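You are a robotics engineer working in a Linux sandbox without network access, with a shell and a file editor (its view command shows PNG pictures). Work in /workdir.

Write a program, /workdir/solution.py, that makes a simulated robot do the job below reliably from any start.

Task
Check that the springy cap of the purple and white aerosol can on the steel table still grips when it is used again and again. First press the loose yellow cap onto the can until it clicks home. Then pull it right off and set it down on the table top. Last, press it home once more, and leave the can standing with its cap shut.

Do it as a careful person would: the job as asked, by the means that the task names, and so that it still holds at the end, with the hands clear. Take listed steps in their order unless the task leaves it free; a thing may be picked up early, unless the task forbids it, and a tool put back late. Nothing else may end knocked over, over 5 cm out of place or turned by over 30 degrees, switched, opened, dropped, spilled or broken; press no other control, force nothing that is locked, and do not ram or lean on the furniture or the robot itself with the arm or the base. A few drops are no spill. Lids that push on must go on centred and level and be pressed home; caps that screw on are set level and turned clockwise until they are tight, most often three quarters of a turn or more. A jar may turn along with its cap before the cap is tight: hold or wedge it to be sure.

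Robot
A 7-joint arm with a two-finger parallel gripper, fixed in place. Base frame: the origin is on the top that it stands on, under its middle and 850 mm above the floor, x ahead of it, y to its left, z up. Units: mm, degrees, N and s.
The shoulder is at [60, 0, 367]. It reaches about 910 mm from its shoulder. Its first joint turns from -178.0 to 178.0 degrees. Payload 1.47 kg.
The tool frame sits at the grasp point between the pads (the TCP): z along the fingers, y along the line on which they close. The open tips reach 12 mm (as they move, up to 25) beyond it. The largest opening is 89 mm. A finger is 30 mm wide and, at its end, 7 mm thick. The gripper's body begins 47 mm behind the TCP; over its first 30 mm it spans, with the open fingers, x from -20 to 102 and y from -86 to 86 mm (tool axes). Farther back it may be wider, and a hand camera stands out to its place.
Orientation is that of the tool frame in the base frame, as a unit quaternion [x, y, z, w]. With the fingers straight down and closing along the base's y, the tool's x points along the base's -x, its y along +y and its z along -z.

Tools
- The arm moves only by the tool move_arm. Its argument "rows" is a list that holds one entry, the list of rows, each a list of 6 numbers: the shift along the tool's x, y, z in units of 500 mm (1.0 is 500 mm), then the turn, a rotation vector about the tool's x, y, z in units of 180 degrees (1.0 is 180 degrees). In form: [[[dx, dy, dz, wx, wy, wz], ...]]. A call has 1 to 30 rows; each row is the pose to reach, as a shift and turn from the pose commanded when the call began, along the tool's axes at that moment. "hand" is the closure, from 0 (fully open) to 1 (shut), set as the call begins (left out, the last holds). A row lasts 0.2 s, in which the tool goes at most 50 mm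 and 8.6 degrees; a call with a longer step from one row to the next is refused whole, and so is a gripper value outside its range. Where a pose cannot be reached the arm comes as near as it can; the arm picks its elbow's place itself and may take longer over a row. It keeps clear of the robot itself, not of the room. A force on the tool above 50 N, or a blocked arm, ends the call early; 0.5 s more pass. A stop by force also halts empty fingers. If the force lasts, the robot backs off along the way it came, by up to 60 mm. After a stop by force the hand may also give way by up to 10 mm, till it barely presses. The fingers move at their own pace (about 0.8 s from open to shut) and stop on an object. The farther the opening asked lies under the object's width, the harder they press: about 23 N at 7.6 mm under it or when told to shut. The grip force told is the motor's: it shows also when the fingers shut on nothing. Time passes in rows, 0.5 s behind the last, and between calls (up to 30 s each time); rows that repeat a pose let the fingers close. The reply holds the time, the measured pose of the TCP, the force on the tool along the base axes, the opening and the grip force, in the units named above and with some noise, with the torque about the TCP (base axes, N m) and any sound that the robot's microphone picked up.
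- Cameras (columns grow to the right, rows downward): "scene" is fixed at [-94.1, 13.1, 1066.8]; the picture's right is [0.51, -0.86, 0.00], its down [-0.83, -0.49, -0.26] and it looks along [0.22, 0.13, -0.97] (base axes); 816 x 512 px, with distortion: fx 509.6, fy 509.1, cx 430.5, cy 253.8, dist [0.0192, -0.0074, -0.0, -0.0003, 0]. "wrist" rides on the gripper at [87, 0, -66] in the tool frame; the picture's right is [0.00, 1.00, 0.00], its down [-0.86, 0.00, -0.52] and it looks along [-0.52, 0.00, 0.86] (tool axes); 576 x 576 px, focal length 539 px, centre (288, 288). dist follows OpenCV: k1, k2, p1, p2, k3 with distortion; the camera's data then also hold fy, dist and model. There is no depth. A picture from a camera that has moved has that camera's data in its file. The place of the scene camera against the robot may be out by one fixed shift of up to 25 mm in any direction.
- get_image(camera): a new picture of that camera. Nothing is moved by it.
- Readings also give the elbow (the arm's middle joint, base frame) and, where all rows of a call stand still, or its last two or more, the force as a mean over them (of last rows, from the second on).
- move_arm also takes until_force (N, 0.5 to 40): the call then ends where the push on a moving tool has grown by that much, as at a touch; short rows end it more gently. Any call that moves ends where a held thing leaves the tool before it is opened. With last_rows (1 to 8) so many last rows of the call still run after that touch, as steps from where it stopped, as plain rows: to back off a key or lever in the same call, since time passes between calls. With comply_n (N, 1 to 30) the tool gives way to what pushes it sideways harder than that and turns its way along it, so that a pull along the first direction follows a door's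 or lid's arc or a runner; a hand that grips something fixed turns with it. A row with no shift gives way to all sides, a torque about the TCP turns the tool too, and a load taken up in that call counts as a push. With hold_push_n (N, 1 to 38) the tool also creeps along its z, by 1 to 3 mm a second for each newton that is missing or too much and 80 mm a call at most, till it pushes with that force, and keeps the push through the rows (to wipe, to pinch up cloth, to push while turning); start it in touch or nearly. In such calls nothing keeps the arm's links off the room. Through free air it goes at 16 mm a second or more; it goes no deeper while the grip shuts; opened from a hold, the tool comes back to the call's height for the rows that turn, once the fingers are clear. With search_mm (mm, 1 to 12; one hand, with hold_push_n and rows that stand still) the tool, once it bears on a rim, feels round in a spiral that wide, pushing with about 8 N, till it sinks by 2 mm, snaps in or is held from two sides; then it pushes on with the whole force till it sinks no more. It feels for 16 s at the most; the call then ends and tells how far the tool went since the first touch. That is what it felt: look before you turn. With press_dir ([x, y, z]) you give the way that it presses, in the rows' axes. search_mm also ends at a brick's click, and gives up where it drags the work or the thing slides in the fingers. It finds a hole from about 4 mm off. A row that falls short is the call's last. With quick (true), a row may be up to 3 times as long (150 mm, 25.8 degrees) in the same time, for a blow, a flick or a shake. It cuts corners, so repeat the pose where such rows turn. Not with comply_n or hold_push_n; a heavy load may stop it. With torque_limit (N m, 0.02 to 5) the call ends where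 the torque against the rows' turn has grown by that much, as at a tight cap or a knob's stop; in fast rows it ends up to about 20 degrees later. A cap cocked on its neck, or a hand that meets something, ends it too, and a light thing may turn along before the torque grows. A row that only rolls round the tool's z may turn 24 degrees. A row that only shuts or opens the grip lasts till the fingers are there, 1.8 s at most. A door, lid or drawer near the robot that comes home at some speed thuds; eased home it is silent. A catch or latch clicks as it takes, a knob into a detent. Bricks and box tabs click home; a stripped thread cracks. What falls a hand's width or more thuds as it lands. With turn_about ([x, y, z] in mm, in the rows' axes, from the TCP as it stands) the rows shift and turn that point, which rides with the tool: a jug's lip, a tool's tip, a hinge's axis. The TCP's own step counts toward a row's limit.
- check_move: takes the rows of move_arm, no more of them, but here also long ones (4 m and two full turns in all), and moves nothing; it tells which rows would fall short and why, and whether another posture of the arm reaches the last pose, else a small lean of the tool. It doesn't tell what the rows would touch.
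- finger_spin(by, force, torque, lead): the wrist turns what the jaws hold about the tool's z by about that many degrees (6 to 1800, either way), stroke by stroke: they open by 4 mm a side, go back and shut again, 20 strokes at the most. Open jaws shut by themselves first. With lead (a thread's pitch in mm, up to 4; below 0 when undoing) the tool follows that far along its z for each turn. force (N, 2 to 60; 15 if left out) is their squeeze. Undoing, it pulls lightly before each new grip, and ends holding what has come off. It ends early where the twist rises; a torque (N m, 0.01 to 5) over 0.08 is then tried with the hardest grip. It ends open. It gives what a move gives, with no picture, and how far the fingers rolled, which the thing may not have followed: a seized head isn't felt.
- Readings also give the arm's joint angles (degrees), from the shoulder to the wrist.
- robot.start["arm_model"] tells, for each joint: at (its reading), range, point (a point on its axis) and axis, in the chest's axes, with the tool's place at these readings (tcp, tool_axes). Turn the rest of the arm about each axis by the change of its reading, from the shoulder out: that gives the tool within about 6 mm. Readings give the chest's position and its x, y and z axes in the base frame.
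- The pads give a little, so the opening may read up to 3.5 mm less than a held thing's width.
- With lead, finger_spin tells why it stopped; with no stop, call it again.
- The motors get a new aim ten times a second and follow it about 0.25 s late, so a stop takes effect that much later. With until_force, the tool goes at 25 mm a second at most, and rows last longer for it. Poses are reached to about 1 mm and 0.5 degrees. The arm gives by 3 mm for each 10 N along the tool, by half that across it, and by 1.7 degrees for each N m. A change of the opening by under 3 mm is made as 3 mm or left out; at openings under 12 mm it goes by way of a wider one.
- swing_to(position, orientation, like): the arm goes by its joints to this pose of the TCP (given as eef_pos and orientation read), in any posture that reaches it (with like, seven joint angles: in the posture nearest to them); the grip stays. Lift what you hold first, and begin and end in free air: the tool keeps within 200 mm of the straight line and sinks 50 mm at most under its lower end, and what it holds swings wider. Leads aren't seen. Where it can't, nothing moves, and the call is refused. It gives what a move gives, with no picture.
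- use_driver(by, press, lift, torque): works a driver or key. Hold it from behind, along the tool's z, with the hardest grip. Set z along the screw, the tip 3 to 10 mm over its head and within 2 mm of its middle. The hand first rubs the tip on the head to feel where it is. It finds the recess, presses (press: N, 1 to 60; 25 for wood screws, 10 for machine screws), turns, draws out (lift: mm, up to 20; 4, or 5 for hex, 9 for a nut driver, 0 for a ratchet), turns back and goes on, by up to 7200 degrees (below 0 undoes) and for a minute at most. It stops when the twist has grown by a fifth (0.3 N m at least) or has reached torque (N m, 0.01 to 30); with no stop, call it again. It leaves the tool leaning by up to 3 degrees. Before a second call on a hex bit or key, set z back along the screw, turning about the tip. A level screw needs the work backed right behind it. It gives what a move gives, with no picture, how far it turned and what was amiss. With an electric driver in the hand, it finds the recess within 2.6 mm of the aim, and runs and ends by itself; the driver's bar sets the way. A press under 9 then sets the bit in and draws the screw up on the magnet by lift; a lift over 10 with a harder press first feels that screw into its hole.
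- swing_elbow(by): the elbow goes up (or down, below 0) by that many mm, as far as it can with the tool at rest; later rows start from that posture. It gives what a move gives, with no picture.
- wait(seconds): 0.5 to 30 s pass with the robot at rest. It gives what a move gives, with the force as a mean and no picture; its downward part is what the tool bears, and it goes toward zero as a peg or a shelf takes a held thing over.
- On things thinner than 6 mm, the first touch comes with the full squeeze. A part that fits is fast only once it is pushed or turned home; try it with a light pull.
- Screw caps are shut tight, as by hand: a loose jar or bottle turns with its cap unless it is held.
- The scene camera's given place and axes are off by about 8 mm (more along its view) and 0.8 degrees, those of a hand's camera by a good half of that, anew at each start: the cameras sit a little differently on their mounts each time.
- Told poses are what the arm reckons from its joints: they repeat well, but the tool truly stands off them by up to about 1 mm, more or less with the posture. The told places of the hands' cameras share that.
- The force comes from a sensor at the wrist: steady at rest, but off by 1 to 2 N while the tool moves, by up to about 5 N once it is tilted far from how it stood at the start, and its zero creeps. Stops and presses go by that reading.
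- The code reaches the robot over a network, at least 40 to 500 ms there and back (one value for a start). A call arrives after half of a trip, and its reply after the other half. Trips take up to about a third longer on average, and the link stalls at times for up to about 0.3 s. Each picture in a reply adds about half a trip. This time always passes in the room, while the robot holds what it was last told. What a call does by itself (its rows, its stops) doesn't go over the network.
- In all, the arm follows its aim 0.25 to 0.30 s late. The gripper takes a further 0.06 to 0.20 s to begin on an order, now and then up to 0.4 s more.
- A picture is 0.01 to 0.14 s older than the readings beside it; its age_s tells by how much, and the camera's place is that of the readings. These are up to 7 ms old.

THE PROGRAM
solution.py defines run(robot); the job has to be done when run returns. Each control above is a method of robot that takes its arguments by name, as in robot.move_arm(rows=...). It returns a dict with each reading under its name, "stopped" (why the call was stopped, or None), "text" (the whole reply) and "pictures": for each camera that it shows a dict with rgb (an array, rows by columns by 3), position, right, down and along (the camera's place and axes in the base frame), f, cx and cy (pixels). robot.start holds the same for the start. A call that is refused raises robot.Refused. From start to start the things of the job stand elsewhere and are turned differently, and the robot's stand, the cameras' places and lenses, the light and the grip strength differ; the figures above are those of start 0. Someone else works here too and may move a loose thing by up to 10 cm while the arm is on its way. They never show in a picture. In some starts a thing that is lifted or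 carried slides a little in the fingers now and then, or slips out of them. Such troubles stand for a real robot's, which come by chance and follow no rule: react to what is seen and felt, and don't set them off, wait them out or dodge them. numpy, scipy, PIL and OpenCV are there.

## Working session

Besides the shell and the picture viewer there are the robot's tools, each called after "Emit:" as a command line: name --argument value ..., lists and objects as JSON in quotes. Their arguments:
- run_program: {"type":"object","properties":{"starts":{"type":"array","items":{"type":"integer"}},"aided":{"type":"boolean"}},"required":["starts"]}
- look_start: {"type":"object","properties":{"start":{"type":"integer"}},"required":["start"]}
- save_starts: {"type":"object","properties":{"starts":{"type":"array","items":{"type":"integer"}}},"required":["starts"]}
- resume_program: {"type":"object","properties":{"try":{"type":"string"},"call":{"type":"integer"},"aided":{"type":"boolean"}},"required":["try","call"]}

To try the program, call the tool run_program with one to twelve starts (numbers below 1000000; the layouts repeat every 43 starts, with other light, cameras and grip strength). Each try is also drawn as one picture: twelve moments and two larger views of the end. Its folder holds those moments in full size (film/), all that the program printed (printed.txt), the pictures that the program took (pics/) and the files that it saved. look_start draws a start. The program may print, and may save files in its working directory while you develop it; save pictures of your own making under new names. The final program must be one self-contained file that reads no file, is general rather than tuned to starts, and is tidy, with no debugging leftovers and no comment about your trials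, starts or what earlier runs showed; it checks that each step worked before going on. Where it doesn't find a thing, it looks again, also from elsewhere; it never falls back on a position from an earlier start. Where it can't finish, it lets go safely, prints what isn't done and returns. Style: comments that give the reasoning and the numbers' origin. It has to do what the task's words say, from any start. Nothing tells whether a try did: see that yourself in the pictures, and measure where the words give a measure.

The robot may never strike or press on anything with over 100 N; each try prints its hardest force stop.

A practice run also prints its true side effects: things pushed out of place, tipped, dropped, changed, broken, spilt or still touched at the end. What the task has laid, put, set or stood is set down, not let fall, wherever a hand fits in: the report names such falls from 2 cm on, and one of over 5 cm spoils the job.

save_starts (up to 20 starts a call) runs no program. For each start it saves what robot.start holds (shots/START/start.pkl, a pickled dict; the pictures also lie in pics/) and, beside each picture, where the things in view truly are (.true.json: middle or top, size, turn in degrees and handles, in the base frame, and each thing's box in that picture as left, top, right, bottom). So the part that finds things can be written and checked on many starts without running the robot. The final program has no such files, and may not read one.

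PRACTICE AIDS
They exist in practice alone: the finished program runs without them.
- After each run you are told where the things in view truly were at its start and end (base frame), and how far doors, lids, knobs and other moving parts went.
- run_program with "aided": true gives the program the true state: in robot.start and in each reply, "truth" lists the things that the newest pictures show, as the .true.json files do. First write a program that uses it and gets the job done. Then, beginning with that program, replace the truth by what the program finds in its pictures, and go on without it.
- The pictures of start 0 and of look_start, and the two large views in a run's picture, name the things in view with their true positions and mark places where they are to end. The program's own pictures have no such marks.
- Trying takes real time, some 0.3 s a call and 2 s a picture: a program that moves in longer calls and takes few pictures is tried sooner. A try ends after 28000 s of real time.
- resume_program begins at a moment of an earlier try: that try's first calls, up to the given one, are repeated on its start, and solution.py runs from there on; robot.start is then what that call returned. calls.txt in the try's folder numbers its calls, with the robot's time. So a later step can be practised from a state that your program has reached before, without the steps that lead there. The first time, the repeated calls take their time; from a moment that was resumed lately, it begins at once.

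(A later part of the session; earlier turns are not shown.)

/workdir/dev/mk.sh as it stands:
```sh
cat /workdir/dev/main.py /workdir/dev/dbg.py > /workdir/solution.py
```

```bash
cd /workdir; sed -n 1,420p dev/main.py
```

```text
"""Press the cap onto the aerosol can, pull it off, set it down and press it on again."""
from collections import namedtuple

import cv2
import numpy as np
from scipy.ndimage import map_coordinates
from scipy.optimize import least_squares
from scipy.spatial.transform import Rotation

UP = np.array([0.0, 0.0, 1.0])
ROUND = np.eye(3)
SHARP = 10
SUPPORT = {"band": -1, "can": -1, "cap": -1, "held": -1}
PASSES = ((8, False), (5, True), (3, True), (1.5, True), (1, True))

RADIUS = 33.0
CAP_HEIGHT = 60.0
CAN_HEIGHT = 230.0
SEAT = 200.0
BAND = (10.0, 152.0)
CAN_WEIGHT = 5.0

FIRST_AXIS = np.array([60.0, 0.0])
PLATE_LOW = np.array([-150.0, -129.0])
PLATE_HIGH = np.array([137.0, 212.0])
PLATE_TOP = 100.0

LEAN = 12.0
GRIP = 33.0
TRAVEL = 340.0


class Failure(Exception):
    """A step could not be done."""


# ---------------------------------------------------------------- geometry

def wrap(angle):
    return (angle + 180) % 360 - 180


def heading(angle):
    return np.array([np.cos(np.radians(angle)), np.sin(np.radians(angle))])


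def polar(place):
    x, y = place[:2] - FIRST_AXIS
    return np.degrees(np.arctan2(y, x)), np.hypot(x, y)


def distance(a, b):
    return np.linalg.norm(a[..., :2] - b[..., :2], axis=-1)


def at(place, height):
    return np.array([place[0], place[1], height])


def hand_axes(yaw):
    return Rotation.from_euler("ZXY", [yaw, 180, -LEAN], degrees=True)


def plate_gap(places):
    places = places[..., :2]
    beyond = np.maximum(PLATE_LOW - places, places - PLATE_HIGH)
    return np.linalg.norm(np.maximum(beyond, 0), axis=-1) + np.minimum(beyond.max(-1), 0)


def line(corners, count):
    corners = np.array(corners, float)
    return np.concatenate([np.linspace(a, b, count) for a, b in zip(corners, corners[1:])])


HAND = np.concatenate([
    line([(-20, -86, -47), (20, -86, -47), (102, -45, -47), (102, 45, -47),
          (20, 86, -47), (-20, 86, -47), (-20, -86, -47)], 12),
    line([(-15, -55, 15), (15, -55, 15)], 3), line([(-15, 55, 15), (15, 55, 15)], 3),
    line([(-40, -50, -110), (-40, 50, -110)], 8)])


def rank_bearings(place, height, present, can=None):
    azimuth, radius = polar(place)

    def cost(bearing):
        hand = hand_axes(azimuth + bearing).apply(HAND) + at(place, height)
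        gaps = [25.0, *plate_gap(hand[hand[:, 2] < PLATE_TOP + 10])]
        if can is not None:
            gaps += [*(distance(hand, can) - RADIUS)]
        wrist = radius - 76 + 51 * heading(bearing)[0]
        reach = distance(hand, FIRST_AXIS).max()
        return (8 * (25 - min(gaps)) + 3 * max(0, (170 if height < 150 else 125) - wrist)
                + max(0, reach - 320) + 0.15 * abs(bearing) + 0.05 * abs(bearing - present))

    costs = {bearing: cost(bearing) for bearing in range(-180, 181, 5)}
    ranked = []
    for bearing in sorted(costs, key=costs.get):
        if costs[bearing] < min(costs.values()) + 80 and all(abs(bearing - other) >= 20 for other in ranked):
            ranked.append(bearing)
    return ranked


def pose_at(azimuth, radius, height, bearing):
    return at(FIRST_AXIS + radius * heading(azimuth), height), hand_axes(azimuth + bearing)


def ring_pose(azimuth, bearing):
    return pose_at(azimuth, 215 - 35 * heading(bearing)[0], TRAVEL, bearing)


def plan_rub(can, rests):
    azimuth, radius = polar(can)
    via = FIRST_AXIS + min(radius, 240) * heading(azimuth)
    options = []
    for normal in np.array([(1, 0), (0, 1), (0, -1)], float):
        for slide in np.arange(-200, 201, 8):
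            on_edge = np.clip(1000 * normal + slide * abs(normal[::-1]), PLATE_LOW + 12, PLATE_HIGH - 12)
            spot = on_edge + (12 + RADIUS) * normal
            way = np.linspace(via, spot + 8 * normal, 30)
            crowding = min(12 * k + max(0, 110 - distance(spot, rest)) for k, rest in enumerate(rests))
            cost = (distance(via, spot) + 20 * max(0, RADIUS + 5 - plate_gap(way[3:]).min())
                    + 20 * max(0, 150 - polar(spot)[1]) + 5 * crowding)
            options.append((cost, via, spot, normal))
    return min(options, key=lambda option: option[0])[1:]


# ---------------------------------------------------------------- seeing

class Shape:
    def __init__(self, name, radius, low, high, solid):
        self.name, self.radius, self.low, self.high = name, radius, low, high
        self.solid = solid

    def outline(self, eye, count, frame):
        eye = eye @ np.linalg.inv(frame)
        facing = np.arctan2(eye[..., 1], eye[..., 0])[..., None]
        half = np.arccos(self.radius / np.maximum(np.hypot(eye[..., 0], eye[..., 1]), self.radius + 1))[..., None]
        t = (np.arange(count) + 0.5) / count
        bottom = 2 * t * (half - np.pi * (self.solid & (eye[..., 2:] < self.low))) - half
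        top = 2 * t * (np.pi * (self.solid & (eye[..., 2:] > self.high)) - half) + half
        turn = facing[..., None] + np.stack([bottom, half + 0 * t, top, 0 * t - half], -2)
        z = self.low + (self.high - self.low) * np.stack([0 * t, t, 0 * t + 1, 1 - t])
        return np.stack([self.radius * np.cos(turn), self.radius * np.sin(turn), z + 0 * turn], -1) @ frame


CAP = Shape("cap", 32.7, 0.0, CAP_HEIGHT, True)
CAN = Shape("can", RADIUS, *BAND, False)
COLLAR = Shape("collar", RADIUS, BAND[1], 194.0, False)

Fit = namedtuple("Fit", "foot axis support")


class Picture:
    def __init__(self, data):
        self.eye = np.array(data["position"], float)
        self.axes = np.array([data["right"], data["down"], data["along"]], float)
        self.focal = np.array([data["f"], data.get("fy", data["f"])], float)
        self.centre = np.array([data["cx"], data["cy"]], float)
        self.dist = data.get("dist", (0, 0, 0, 0, 0))
        rgb = np.asarray(data["rgb"], np.float32)
        self.size = np.array(rgb.shape[1::-1])
        top = rgb.max(2)
        grey = rgb[(top - rgb.min(2) < 0.25 * top) & (top > 50) & (top < 245)]
        if len(grey) > 1000:
            rgb = rgb / np.median(grey / grey.mean(1, keepdims=True), axis=0)
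        red, green, blue = self.colours = cv2.split(cv2.GaussianBlur(rgb, (0, 0), 0.8))
        excess = 2 * green - red - blue
        total = red + green + blue + 30
        self.tint = {CAP: excess, CAN: -excess, COLLAR: red + green - 2 * blue}
        self.mask = {CAP: np.clip(np.minimum(excess, red - blue) / total / 0.07 - 0.5, 0, 1),
                     CAN: np.clip(np.minimum(-excess, 4 * (blue - green)) / total / 0.11 - 0.5, 0, 1)}

    def pixels(self, points):
        seen = (points - self.eye) @ self.axes.T
        xy = np.clip(seen[..., :2] / np.maximum(seen[..., 2:], 1), -1.5, 1.5)
        r2 = (xy ** 2).sum(-1, keepdims=True)
        k1, k2, _, _, k3 = self.dist
        return xy * (1 + r2 * (k1 + r2 * (k2 + r2 * k3))) * self.focal + self.centre

    def inside(self, pixels):
        return ((pixels > 1) & (pixels < self.size - 2)).all(-1)

    @staticmethod
    def sample(image, pixels):
        flat = map_coordinates(image, [pixels[..., 1].ravel(), pixels[..., 0].ravel()], order=1)
        return flat.reshape(pixels.shape[:-1])

    def contour(self, points):
        pixels = self.pixels(points)
        along = np.gradient(pixels, axis=-2)
        normals = along[..., ::-1] * [-1, 1] / (np.linalg.norm(along, axis=-1, keepdims=True) + 1e-9)
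        scale = self.focal[0] / np.linalg.norm(points - self.eye, axis=-1, keepdims=True)
        return pixels, normals, scale

    def best_match(self, shape, feet, frame=ROUND):
        pixels, normals, scale = self.contour(shape.outline(self.eye - feet, 10, frame) + feet[:, None, None])
        inner, middle, outer = (pixels + normals * scale * mm for mm in (-4, -1.5, 4))
        mask = self.mask[shape]
        gain = np.maximum(self.sample(mask, inner), self.sample(mask, middle)) - self.sample(mask, outer)
        weight = (self.inside(inner) & self.inside(outer)) * np.array([[0.5], [1], [1.5], [1]])
        scores = (gain * weight).sum((1, 2)) / np.maximum(weight.sum((1, 2)), 24)
        return feet[scores.argmax()], scores.max()

    def search(self, shape):
        grid = np.arange(-520, 521, 4.0)
        feet = np.stack(np.meshgrid(grid, grid, [0.0]), -1).reshape(-1, 3) + at(FIRST_AXIS, 0)
        feet = feet[(distance(feet, FIRST_AXIS) < 520) & (plate_gap(feet) > -10)]
        near = cv2.dilate(np.uint8(self.mask[shape] > 0.5), np.ones((15, 15)))
        feet = feet[self.sample(near, self.pixels(feet[:, None] + np.outer([shape.low, shape.high], UP))).any(1)]
        return self.best_match(shape, feet) if len(feet) else (None, 0.0)

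    def edges(self, shape, points, reach, sharp):
        pixels, normals, scale = self.contour(points)
        offsets = np.maximum(reach * scale, 3) * np.linspace(-1, 1, 41)
        probes = pixels[..., None, :] + normals[..., None, :] * offsets[..., None]
        slope = lambda image: np.gradient(self.sample(image, probes), axis=-1) / np.gradient(offsets, axis=-1)
        strength = -slope(self.tint[shape])
        if sharp:
            strength[1::2] = np.linalg.norm([slope(colour)[1::2] for colour in self.colours], axis=0)
        peak = strength.max(-1, keepdims=True)
        best = np.take_along_axis(offsets, strength.argmax(-1)[..., None], -1)
        crest = np.maximum(strength - 0.6 * peak, 0) * (abs(offsets - best) < 2.5) + 1e-9
        found = pixels + normals * (crest * offsets).sum(-1, keepdims=True) / crest.sum(-1, keepdims=True)
        inner, outer = (self.sample(self.tint[shape], found + normals * px) for px in (-3, 3))
        good = (inner > 20) & (outer < 0.55 * inner)
        if sharp:
            good[1::2] = peak[1::2, :, 0] > SHARP
        return found, normals, good & self.inside(probes).all(-1)

    def fit(self, shape, foot, height_doubt, tilt_doubt, frame=ROUND):
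        pose = np.array([*foot, 0.0, 0.0, 0.0])
        prior, doubt = pose.copy(), np.array([30, 30, height_doubt, *[tilt_doubt] * 3])
        for reach, sharp in PASSES:
            turn = Rotation.from_rotvec(pose[3:], degrees=True)
            runs = []
            for part in (CAN, COLLAR) if shape is CAN else (shape,):
                own = part.outline(turn.inv().apply(self.eye - pose[:3]), 30, frame)
                runs.append((own, *self.edges(part, own @ turn.as_matrix().T + pose[:3], reach, sharp)))
            own, found, normals, good = map(np.concatenate, zip(*runs))
            if good.sum() < 20:
                return None

            def misses(trial):
                points = Rotation.from_rotvec(trial[3:], degrees=True).apply(own[good]) + trial[:3]
                return ((self.pixels(points) - found[good]) * normals[good]).sum(1)

            def misfit(trial):
                off = misses(trial) / (0.5 * reach)
                return np.r_[np.sign(off) * np.sqrt(np.log1p(off ** 2)) * 0.25 * reach, (trial - prior) / doubt]

            pose = least_squares(misfit, pose, max_nfev=30).x
        hits = good.copy()
        hits[good] = abs(misses(pose)) < 1.2
        return Fit(pose[:3], Rotation.from_rotvec(pose[3:], degrees=True).apply(frame[2]), hits.mean(1))

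    def standing_can(self, guess=None):
        foot, score = self.search(CAN)
        starts = [] if guess is None else [at(guess, 0)]
        if score > 0.15:
            away = at(foot - self.eye, 0) / max(distance(foot, self.eye), 1)
            starts += [foot + shift * away for shift in (0, 16, -16)]
        fits = [fit for fit in (self.fit(CAN, start, 4, 0.5) for start in starts) if fit and abs(fit.foot[2]) < 22]
        best = max(fits, key=lambda fit: fit.support.sum(), default=None)
        return best if best and best.support[2] > SUPPORT["band"] and best.support.sum() > SUPPORT["can"] else None

    def standing_cap(self):
        foot, score = self.search(CAP)
        fit = self.fit(CAP, foot, 4, 0.5) if score > 0.3 else None
        return fit if fit and abs(fit.foot[2]) < 22 and fit.support[2] > SUPPORT["cap"] else None

    def cap_near(self, rim, spread, frame=ROUND):
        steps = [np.arange(-half, half + 1, 3.0) for half in spread]
        foot, score = self.best_match(CAP, rim + np.stack(np.meshgrid(*steps), -1).reshape(-1, 3), frame)
        fit = self.fit(CAP, foot, 20, 4, frame) if score > 0.3 else None
        return fit if fit and fit.support[0] > SUPPORT["held"] else None


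# ---------------------------------------------------------------- moving

class Arm:
    def __init__(self, robot):
        self.robot = robot
        self.state = robot.start
        self.shut = False
        self.sounds = ""

    @property
    def position(self):
        return np.array(self.state["eef_pos"], float)

    @property
    def axes(self):
        return Rotation.from_quat(self.state["orientation"])

    @property
    def yaw(self):
        x, y, _ = self.axes.apply([0, 1, 0])
        return np.degrees(np.arctan2(x, -y))

    @property
    def bearing(self):
        bearing = wrap(self.yaw - polar(self.position)[0])
        if abs(bearing) > 120 and bearing * self.state["joint angles"][6] > 0:
            bearing -= 360 * np.sign(bearing)
        return bearing

    @property
    def faces_right(self):
        return self.state["joint angles"][0] < -44

    @property
    def force(self):
        return np.array(self.state.get("mean force", self.state["force"]), float)

    @property
    def holding(self):
        return self.shut and self.state["grip_width"] > 45

    def listen(self, reply):
        self.sounds += reply.get("text", "").partition("heard")[2].partition("\n")[0]
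        return reply

    def look(self, camera="wrist"):
        return Picture(self.listen(self.robot.get_image(camera=camera))["pictures"][camera])

    def grip(self, shut):
        self.shut = shut
        self.state = self.listen(self.robot.move_arm(rows=[[[0] * 6] * 5], hand=float(shut)))

    def rows(self, poses):
        back = self.axes.inv()
        return [[np.r_[back.apply(place - self.position) / 500, (back * axes).as_rotvec() / np.pi].tolist()
                 for place, axes in poses]]

    def miss(self, pose):
        return np.linalg.norm(pose[0] - self.position) + 2 * np.degrees((pose[1].inv() * self.axes).magnitude())

    def follow(self, poses, step=40.0, settle=0, **options):
        path, (start, begin) = [], (self.position, self.axes)
        for end, finish in poses:
            turn = (begin.inv() * finish).as_rotvec(degrees=True)
            count = int(max(np.linalg.norm(end - start) / step, np.linalg.norm(turn) / 7.5)) + 1
            path += [(start + t * (end - start), begin * Rotation.from_rotvec(t * turn, degrees=True))
                     for t in np.arange(1, count + 1) / count]
            start, begin = end, finish
        swings = 0
        while path:
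            part, path = path[:24], path[24:]
            rows = self.rows(part + part[-1:] * (0 if path else settle))
            self.state = self.listen(self.robot.move_arm(rows=rows, **options))
            stopped = self.state["stopped"] or ""
            if "robot's body" in stopped and swings < 4:
                swings += 1
                self.state = self.listen(self.robot.swing_elbow(by=-15))
                path = part[np.argmin([self.miss(pose) for pose in part]):] + path
            elif stopped or self.miss(part[-1]) > 12:
                return False
        return True

    def move(self, position, axes=None, **options):
        return self.follow([(position, self.axes if axes is None else axes)], **options)

    def rise(self, height=TRAVEL):
        if self.position[2] < height - 5:
            self.move(at(self.position, height))

    def reaches(self, poses):
        return "fall short" not in self.robot.check_move(rows=self.rows(poses))["text"]

    def way(self, place, bearing):
        start, end = polar(self.position)[0], polar(place)[0]
        poses = []
        if distance(self.position, place) > 60 or abs(bearing - self.bearing) > 20:
            corners = np.array([(start, self.bearing), (start, np.clip(self.bearing, -90, 90)),
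                                (end, np.clip(bearing, -90, 90)), (end, bearing)])
            poses.append(ring_pose(*corners[0]))
            for a, b in zip(corners, corners[1:]):
                count = int(np.ceil(max(abs(b[0] - a[0]), abs(sum(b - a)), abs(b[1] - a[1]) / 2) / 21))
                poses += [ring_pose(*corner) for corner in np.linspace(a, b, count + 1)[1:]]
        return poses + [(at(place, TRAVEL), hand_axes(end + bearing))]

    def pass_mast(self):
        right = self.faces_right
        start = np.clip(polar(self.position)[0], *((-110, -60) if right else (-30, 20)))
        end = -15 if right else -80
        climb = [(135, 460), (125, 695)]
        if self.follow(self.way(ring_pose(start, 0)[0], 0) + [pose_at(start, *point, 0) for point in climb]):
            place, axes = pose_at(end, *climb[-1], 0)
            self.state = self.listen(self.robot.swing_to(
                position=place.tolist(), orientation=axes.as_quat().tolist(), like=[end, -26, 0, 70, 0, 84, 0]))
            self.follow([pose_at(end, *climb[0], 0), ring_pose(end, 0)])

    def go_over(self, place, height, bearings):
        self.rise()
        azimuth = polar(place)[0]
        wrong_side = azimuth > (-45 if height < TRAVEL else 0) if self.faces_right else azimuth < -88
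        for change in (wrong_side, True):
            if change:
                self.pass_mast()
            for bearing in bearings:
                way = self.way(place, bearing)
                down = [(at(place, z), way[-1][1]) for z in np.linspace(TRAVEL, height, 4)[1:]]
                if self.reaches(way + down) and self.follow(way):
                    return True
        return False


# ---------------------------------------------------------------- the job

class Job:
    def __init__(self, robot):
        self.arm = Arm(robot)
        self.place = {CAP: None, CAN: None}
        self.rests = []
        self.empty_force = 0.0
        self.route = []

    # -- finding

    def note(self, picture):
```

```bash
cd /workdir; sed -n 420,760p dev/main.py; cat dev/brief.py
```

```text
    def note(self, picture):
        seen = set()
        for shape in (CAN,) if self.arm.holding else (CAN, CAP):
            found = picture.standing_can() if shape is CAN else picture.standing_cap()
            self.debug(shape.name, found)
            if found:
                self.place[shape] = found.foot[:2]
                seen.add(shape)
        return seen

    def find(self, shape):
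        arm, tried = self.arm, []
        last = polar(arm.position if self.place[shape] is None else self.place[shape])[0]
        sweep = sorted(range(-120, 111, 23), key=lambda aim: abs(aim - last))
        if self.place[shape] is not None:
            sweep.insert(0, last)
        while sweep and len(tried) < 16:
            hint, score = arm.look("scene").search(shape)
            fresh = score > 0.1 and all(abs(polar(hint)[0] - aim) > 6 for aim in tried)
            aim = polar(hint)[0] if fresh else sweep.pop(0)
            tried.append(aim)
            side = -1 if aim > 60 or (arm.faces_right and -90 < aim < -45) else 1
            view = ring_pose(aim + side * (22 if arm.holding else 38), 90 * side)[0]
            if arm.go_over(view, TRAVEL, [90 * side]) and shape in self.note(arm.look()):
                return
        raise Failure(f"the {shape.name} cannot be found standing on the table")

    def go_over(self, place, height, bearing=None):
        can = self.place[CAN] if height < SEAT else None
        bearings = rank_bearings(place, height, self.arm.bearing, can)
        if not self.arm.go_over(place, height, bearings if bearing is None else [bearing, *bearings]):
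            raise Failure("the arm cannot get there")

    # -- the cap alone

    def pick_cap(self):
        arm = self.arm
        for _ in range(5):
            arm.grip(False)
            aim = self.place[CAP]
            self.go_over(aim, GRIP)
            axes = arm.axes
            arm.move(at(aim, 270), axes)
            if not arm.move(at(aim, 140), axes, until_force=10) or CAP not in self.note(arm.look()):
                self.find(CAN)
                self.find(CAP)
                continue
            if distance(aim, self.place[CAP]) > 25:
                continue
            aim = self.place[CAP]
            arm.move(at(aim, 100), axes)
            if arm.move(at(aim, GRIP), axes, until_force=8):
                arm.grip(True)
                arm.move(at(aim, 80), axes, step=15)
                arm.rise()
                if arm.holding:
                    self.rests = self.rests or [aim]
                    return
            arm.grip(False)
            self.find(CAP)
        raise Failure("the cap could not be picked up")

    def held_cap(self, picture):
        width, across = self.arm.state["grip_width"], self.arm.axes.apply([0, 1, 0])
        frame = ROUND + (width / (2 * RADIUS) - 1) * np.outer(across, across) * (width < 63)
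        held = self.arm.holding and picture.cap_near(self.arm.position - (GRIP + 12) * UP, (15, 15, 30), frame)
        self.debug("held", held)
        return held

    def free_rest(self):
        clear = [rest for rest in self.rests if distance(rest, self.place[CAN]) > 100]
        return clear[0] if clear else max(self.rests, key=lambda rest: distance(rest, self.place[CAN]))

    def set_down_cap(self):
        arm = self.arm
        rest = self.place[CAP] = self.free_rest()
        self.go_over(rest, GRIP)
        held = self.held_cap(arm.look())
        below = arm.position[2] - held.foot[2] if held else GRIP
        axes = arm.axes
        if arm.holding and arm.move(at(rest, below + 100), axes, step=20):
            arm.move(at(rest, below - 15), axes, step=5, until_force=5)
        placed = arm.holding
        if placed and arm.position[2] > below + 20:
            raise Failure("the cap meets something above the table")
        arm.grip(False)
        arm.move(at(arm.position, max(140, arm.position[2])), step=20)
        if CAP not in self.note(arm.look()):
            self.find(CAP)
        return placed

    # -- pressing

    def line_up(self):
        arm = self.arm
        held = self.held_cap(arm.look())
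        if not held:
            return None
        arm.move(arm.position + (SEAT + 55 - held.foot[2]) * UP, step=25)
        for _ in range(8):
            picture = arm.look()
            held, can = self.held_cap(picture), picture.standing_can(self.place[CAN])
            self.debug("can", can)
            if not can or distance(can.foot, arm.position) > 50:
                raise Lost
            if not held:
                return None
            self.place[CAN] = can.foot[:2]
            seat = can.foot + SEAT * can.axis
            gap, off = held.foot[2] - seat[2], distance(held.foot, seat)
            lean = np.cross(held.axis, can.axis)
            self.debug("diff", held.foot - seat)
            if gap > 40 and np.linalg.norm(lean) > np.radians(4):
                turn = Rotation.from_rotvec(lean)
                wrist = seat + (turn * arm.axes).apply([0, 0, -150])
                if polar(wrist)[1] > max(330, polar(seat)[1] - 20):
                    return None
                arm.move(at(seat, held.foot[2]) + turn.apply(arm.position - held.foot), turn * arm.axes, step=10)
            elif gap < 25 and off < 1.2:
                return at(0.5 * (seat - held.foot), -gap)
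            else:
                over = arm.position + at(seat - held.foot, 0) * (1 if gap > 25 or off > 2 else 0.7)
                down = over + (18 - gap) * UP * (off < 12)
                arm.follow([(over, arm.axes), (down, arm.axes)], step=12, settle=1)
        return None

    def debug(self, *a):
        pass

    def press_cap(self, bearing=None):
        arm = self.arm
        for _ in range(8):
            if not arm.holding:
                self.pick_cap()
            self.go_over(self.place[CAN], SEAT + GRIP, bearing)
            try:
                way = self.line_up()
            except Lost:
                self.find(CAN)
                continue
            if way is not None:
                arm.sounds, over = "", arm.position + at(way, 0)
                arm.follow([(over, arm.axes), (over + (way[2] - 12) * UP, arm.axes)], step=2, until_force=17)
                if "snap" in arm.sounds:
                    self.release()
                    return
            elif arm.holding:
                self.set_down_cap()
            else:
                arm.grip(False)
                self.find(CAP)
        raise Failure("the cap did not click home")

    def release(self):
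        arm = self.arm
        arm.grip(False)
        arm.follow([(at(arm.position, SEAT + 70), arm.axes), (at(arm.position, SEAT + 95), hand_axes(arm.yaw))], step=20)

    def shut_can(self):
        picture = self.arm.look()
        can = picture.standing_can(self.place[CAN])
        self.debug("can", can)
        if not can:
            return None
        self.place[CAN] = can.foot[:2]
        seat = can.foot + SEAT * can.axis
        cap = picture.cap_near(seat, (6, 6, 12))
        self.debug("seated", cap)
        if cap:
            self.debug("diff", cap.foot - seat)
        return seat if cap and distance(cap.foot, seat) < 5 and -7 < cap.foot[2] - seat[2] < 4 else None

    # -- the can by its cap

    def bears_can(self):
        load = self.empty_force - self.arm.force[2]
        if abs(load - CAN_WEIGHT) < 1.2:
            self.empty_force -= 0.5 * (load - CAN_WEIGHT)
        return self.arm.holding and load > 0.6 * CAN_WEIGHT

    def grip_can(self):
        arm = self.arm
        for _ in range(3):
            seat = self.shut_can()
            if seat is None or distance(seat, arm.position) > 30:
                bearing = arm.bearing
                if seat is None:
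                    self.find(CAN)
                self.go_over(self.place[CAN], SEAT + GRIP, bearing if distance(self.place[CAN], arm.position) < 30 else None)
                arm.move(at(arm.position, SEAT + 95))
                continue
            axes = hand_axes(arm.yaw)
            arm.move(at(seat, SEAT + 90), axes)
            if arm.move(at(seat, SEAT + GRIP), axes, until_force=8, settle=3):
                self.empty_force = arm.force[2]
                arm.grip(True)
                if arm.holding:
                    return
            self.release()
        raise Failure("the capped can could not be gripped")

    def lift(self):
        self.arm.move(self.arm.position + 10 * UP, step=2.2, settle=2)

    def carry(self, route):
        arm = self.arm
        height = arm.position[2]
        nearest = np.argmin([distance(place, arm.position) + abs(wrap(yaw - arm.yaw)) for place, yaw in route])
        for place, yaw in route[nearest:]:
            if not self.bears_can() or not arm.move(at(place, height), hand_axes(yaw), step=13):
                return False
            self.place[CAN] = arm.position[:2]
        return self.bears_can()

    def stand_can(self, force):
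        self.arm.move(self.arm.position - 40 * UP, step=2, until_force=force)

    def rub(self, normal):
        arm, inward = self.arm, -at(normal, 0)
        self.stand_can(4)
        axes, start = hand_axes(arm.yaw), arm.position + 4 * UP
        arm.move(start, axes, step=2.2, settle=3)
        free, depth = arm.force, 3.0
        for _ in range(14):
            low = start + depth * inward
            done = arm.follow([(low, axes), (low + 10 * UP, axes)], step=1.3, settle=2)
            if not done or not self.bears_can():
                return
            push = (free - arm.force) @ inward
            if not arm.follow([(low - 4 * inward + 10 * UP, axes), (low - 4 * inward, axes)], step=6):
                return
            depth += 2 if push < 0.7 else 0.7 if push < 2 else -1.5

    def cap_is_off(self):
        arm = self.arm
        if "pop" not in arm.sounds:
            self.lift()
        return arm.holding and not self.bears_can()

    def pull_cap(self):
        arm = self.arm
        for _ in range(5):
            self.grip_can()
            if not self.route:
                self.rests.append(arm.position[:2])
                via, spot, normal = plan_rub(arm.position[:2], self.rests)
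                self.route = self.plan_route(arm.position[:2], via, spot + 7 * normal)
            arm.sounds = ""
            self.lift()
            if self.carry(self.route):
                self.rub(normal)
            if self.cap_is_off():
                bearing = arm.bearing
                arm.move(at(arm.position, SEAT + 95), step=8)
                if not arm.holding or CAN not in self.note(arm.look()):
                    self.find(CAN)
                return bearing
            if arm.holding:
                arm.move(arm.position + 4 * at(normal, 0))
                self.stand_can(17)
            self.release()
        raise Failure("the cap did not come off")

    def plan_route(self, home, via, end):
        first = self.arm.bearing
        last = rank_bearings(end, SEAT + GRIP, first)[0]
        lengths = np.cumsum([0, distance(home, via), distance(via, end)]) + [0, 0.01, 0.02]
        count = int(max(lengths[-1] / 25, abs(last - first) / 8)) + 2
        route = []
        for t in np.linspace(0, 1, count):
            place = np.array([np.interp(t * lengths[-1], lengths, part) for part in zip(home, via, end)])
            route.append((place, polar(place)[0] + first + (last - first) * t * t))
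        return route

    def return_can(self):
        arm = self.arm
        for _ in range(6):
            if distance(self.place[CAN], self.route[0][0]) < 15:
                return
            self.grip_can()
            arm.sounds = ""
            self.lift()
            if not self.carry(self.route[::-1]) and self.cap_is_off():
                self.press_cap(arm.bearing)
                continue
            if arm.holding:
                self.stand_can(17)
            self.release()
        raise Failure("the can is not back in its place")

    def let_go(self):
        arm = self.arm
        if arm.holding and arm.position[2] > SEAT + 80 and not self.bears_can():
            self.go_over(self.free_rest(), GRIP)
        if arm.holding:
            arm.move(at(arm.position, 10), step=5, until_force=6)
        arm.grip(False)


class Lost(Exception):
    pass


def run(robot):
    job = Job(robot)
    try:
        job.find(CAN)
        if job.place[CAP] is None:
            job.find(CAP)
        job.press_cap()
        bearing = job.pull_cap()
        for _ in range(3):
            if job.set_down_cap():
                break
            job.pick_cap()
        job.press_cap(bearing)
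        job.return_can()
        if job.shut_can() is None:
            raise Failure("the cap does not look shut")
        print("Done")
    except (Failure, robot.Refused) as reason:
        print("Not done:", reason)
        try:
            job.let_go()
        except (Failure, robot.Refused) as reason:
            print("Could not let go:", reason)
    job.arm.rise()
import sys,glob,re
# short account of each run
for run in sorted(sum((glob.glob('/workdir/runs/%s*'%a) for a in sys.argv[1:]),[])):
    L=open(run+'/printed.txt').read().split('\n');out=[];strokes=0
    for i,l in enumerate(L):
        m=re.match(r'(\d+) t(\d+) (\S*) \[(.*?)\]',l)
        if m:
            n,t,w,p=m.groups();p=[round(float(x)) for x in p.split()]
            if w.endswith('press_cap'):
                d=[x for x in L[max(0,i-2):i] if 'diff' in x];out.append('%s:PRESS%s%s'%(n,'+' if 'snap' in l else '-FAIL z%d'%p[2],d[-1].split('diff')[1].replace(' ',',').replace(',,',',') if d else ''))
            elif 'heard' in l:out.append('%s:%s@%s%s'%(n,l.split('heard')[1][2:-2],w.split('/')[-1],p)+(' strokes %d'%((strokes)//2) if 'rub' in w else ''))
            if w.endswith('rub'):strokes+=1
            if 'reach' in l:out.append('%s:SHORT@%s'%(n,w))
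            if 'left the tool' in l:out.append('%s:LOST@%s'%(n,w))
            if 'stopped' in l and not any(w.endswith(x) for x in('press_cap','stand_can','set_down_cap')):out.append('%s:STOP@%s'%(n,w))
        elif 'find/look PIC wrist' in l:out.append('f')
        elif 'find/look PIC scene' in l:out.append('%s:FIND@%s'%(l.split()[0],l.split()[1][:-10]))
        elif l and not l[0].isdigit() and not l.startswith('    '):out.append(l[:100])
    print(run.split('/')[-1],'t',t,'pics',sum('PIC' in l for l in L),' '.join(out))
```

```bash
cd /workdir; cat dev/t8.py; cat dev/data.py; ls runs | tail -60; nproc
```

```text
# support statistics of all fits on logged pictures
import sys,glob
from data import *
from main import *
from multiprocessing import Pool
np.set_printoptions(precision=1,suppress=True,linewidth=200)
def one(a):
    run,e=a;P=Picture(pic(e['file']));R=Rotation.from_quat(e['q']);y=R.apply([0,1,0]);w=e['w'];T=e['truth'];out=[]
    for sh,k,h in((CAN,'aerosol can',115),(CAP,'lid',30)):
        if sh is CAP and w<80:continue
        f=P.standing_can() if sh is CAN else P.standing_cap();t=T.get(k);ok=t and t['tilt']<3 and abs(t['centre'][2]-h)<3
        out.append((sh.name,run,e['n'],e['where'].split('/')[-2:][0][:4],bool(ok),f and round(float(f.support.sum()+f.support[2]/100 if sh is CAN else f.support[2]),3),f and t and round(float(distance(f.foot,np.array(t['centre']))),1),f and (f.support*10).astype(int).tolist()))
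    if 45<w<80:
        f=P.cap_near(np.array(e['p'])-45*UP,(15,15,30),ROUND+(w/66-1)*np.outer(y,y)*(w<63));t=T.get('lid')
        out.append(('held',run,e['n'],e['where'].split('/')[-2:][0][:4],bool(t and t['tilt']<25),f and round(float(f.support[0]),2),f and t and round(float(distance(f.foot+30*f.axis,np.array(t['centre']))),1),f and t and round(np.degrees(np.arccos(min(1,f.axis[2])))-t['tilt'],1)))
    return out
if __name__=='__main__':
    J=[(run.split('/')[-1].replace('start',''),e) for run in sorted(sum((glob.glob('../runs/%s*'%a) for a in sys.argv[1:]),[])) for e in entries(run) if e['cam']=='wrist' and e['truth']]
    R=sum(Pool().map(one,J),[])
    for k in('can','cap','held'):
        good=[r for r in R if r[0]==k and r[4] and r[5] is not None and r[6] is not None and r[6]<16];bad=[r for r in R if r[0]==k and r[5] is not None and r not in good];miss=[r for r in R if r[0]==k and r[4] and r[5] is None]
        print(k,len(good),'good support pct',np.percentile([r[5] for r in good],[0,2,10,50,90]).round(2).tolist(),'lowest',[r[1:] for r in sorted(good,key=lambda r:r[5])[:5]])
        print('  bad',len(bad),[r[1:] for r in sorted(bad,key=lambda r:-r[5])[:10]]);print('  missed',len(miss),[r[1:4] for r in miss[:12]])
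import glob,json,os,numpy as np,cv2
def pic(f):
    j=json.load(open(f[:-4]+'.json'));p={k:(np.array(v) if isinstance(v,list) else v) for k,v in j.items()};p['rgb']=cv2.imread(f)[...,::-1].copy();return p
def entries(run):
    fs=sorted((f for f in glob.glob(run+'/pics/*.png') if not os.path.basename(f).startswith('000')),key=lambda f:int(os.path.basename(f).split('_')[0]))
    if not os.path.exists(run+'/piclog.json'):return []
    L=json.load(open(run+'/piclog.json'))
    for f,e in zip(fs,L):e['file']=f
    return L
if __name__=='__main__':
    import sys
    print(' '.join(e['file'] for e in entries(sys.argv[1]) if str(e['n']) in sys.argv[2:]))
002_start1
005_start28
006_start28
007_start28
008_start28
009_start28
010_start28
011_start28
012_start28
013_start28
014_start28
015_start28
016_start28
017_start28
018_start28
019_start28
020_start28
021_start28
022_start28
023_start16
023_start22
023_start31
023_start35
023_start5
024_start28
025_start28
026_start28
027_start28
028_start28
029_start28
030_start28
031_start28
032_start28
033_start28
034_start28
035_start28
036_start28
037_start35
038_start0
038_start1
039_start10
039_start2
039_start22
039_start27
039_start3
039_start35
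040_start35
041_start35
042_start10
043_start10
044_start22
2
```

```bash
cd /workdir; sed -i 's/^SUPPORT = .*/SUPPORT = {"band": 0.3, "can": 2.8, "cap": 0.5, "held": 0.5}/' dev/main.py; cd dev; time python t8.py 038 039 042 043 044; sh mk.sh; python -c "import ast;ast.parse(open('/workdir/solution.py').read())"
```

```text
can 175 good support pct [3.77, 4.16, 4.71, 5.51, 6.09] lowest [('039_22', 21, 'line', True, 3.774, 6.2, [0, 3, 7, 6, 7, 3, 9, 1]), ('038_1', 29, 'line', True, 4.041, 6.3, [0, 2, 7, 1, 3, 10, 6, 9]), ('038_1', 19, 'line', True, 4.074, 6.5, [0, 3, 7, 2, 3, 9, 5, 8]), ('038_1', 94, 'line', True, 4.141, 4.9, [0, 3, 7, 5, 7, 4, 4, 10]), ('038_1', 142, 'shut', True, 4.175, 8.5, [0, 0, 8, 9, 8, 5, 1, 9])]
  bad 2 [('039_3', 122, 'line', False, 4.007, 12.3, [0, 2, 6, 9, 8, 3, 0, 10]), ('038_1', 62, 'look', False, 3.441, 9.9, [0, 0, 8, 7, 7, 1, 0, 9])]
  missed 44 [('038_0', 9, 'pick'), ('038_0', 26, 'line'), ('038_0', 101, 'set_'), ('038_0', 107, 'pick'), ('038_0', 114, 'line'), ('038_0', 136, 'line'), ('038_0', 160, 'line'), ('038_0', 172, 'line'), ('038_0', 201, 'set_'), ('038_1', 3, 'find'), ('038_1', 5, 'find'), ('038_1', 12, 'pick')]
cap 37 good support pct [0.63, 0.66, 0.85, 1.0, 1.0] lowest [('039_3', 145, 'find', True, 0.633, 12.8, [0, 1, 6, 10]), ('039_10', 149, 'pick', True, 0.667, 6.2, [0, 7, 6, 2]), ('039_10', 143, 'set_', True, 0.7, 5.7, [0, 3, 7, 2]), ('039_10', 8, 'pick', True, 0.733, 5.4, [1, 6, 7, 6]), ('039_2', 14, 'pick', True, 0.933, 4.7, [0, 8, 9, 5])]
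  bad 1 [('038_1', 7, 'find', False, 0.6, None, [0, 10, 6, 3])]
  missed 5 [('039_2', 9, 'find'), ('039_22', 3, 'find'), ('039_3', 3, 'find'), ('039_3', 139, 'pick'), ('039_3', 143, 'find')]
held 140 good support pct [0.7, 0.86, 0.93, 1.0, 1.0] lowest [('039_22', 64, 'set_', True, 0.7, 5.4, np.float64(3.2)), ('038_1', 88, 'line', True, 0.83, 2.8, np.float64(4.5)), ('038_1', 90, 'line', True, 0.83, 3.2, np.float64(4.3)), ('038_1', 19, 'line', True, 0.87, 8.1, np.float64(0.7)), ('038_1', 21, 'line', True, 0.87, 6.6, np.float64(0.7))]
  bad 0 []
  missed 0 []
real	0m34.088s
user	1m6.784s
sys	0m0.462s
```

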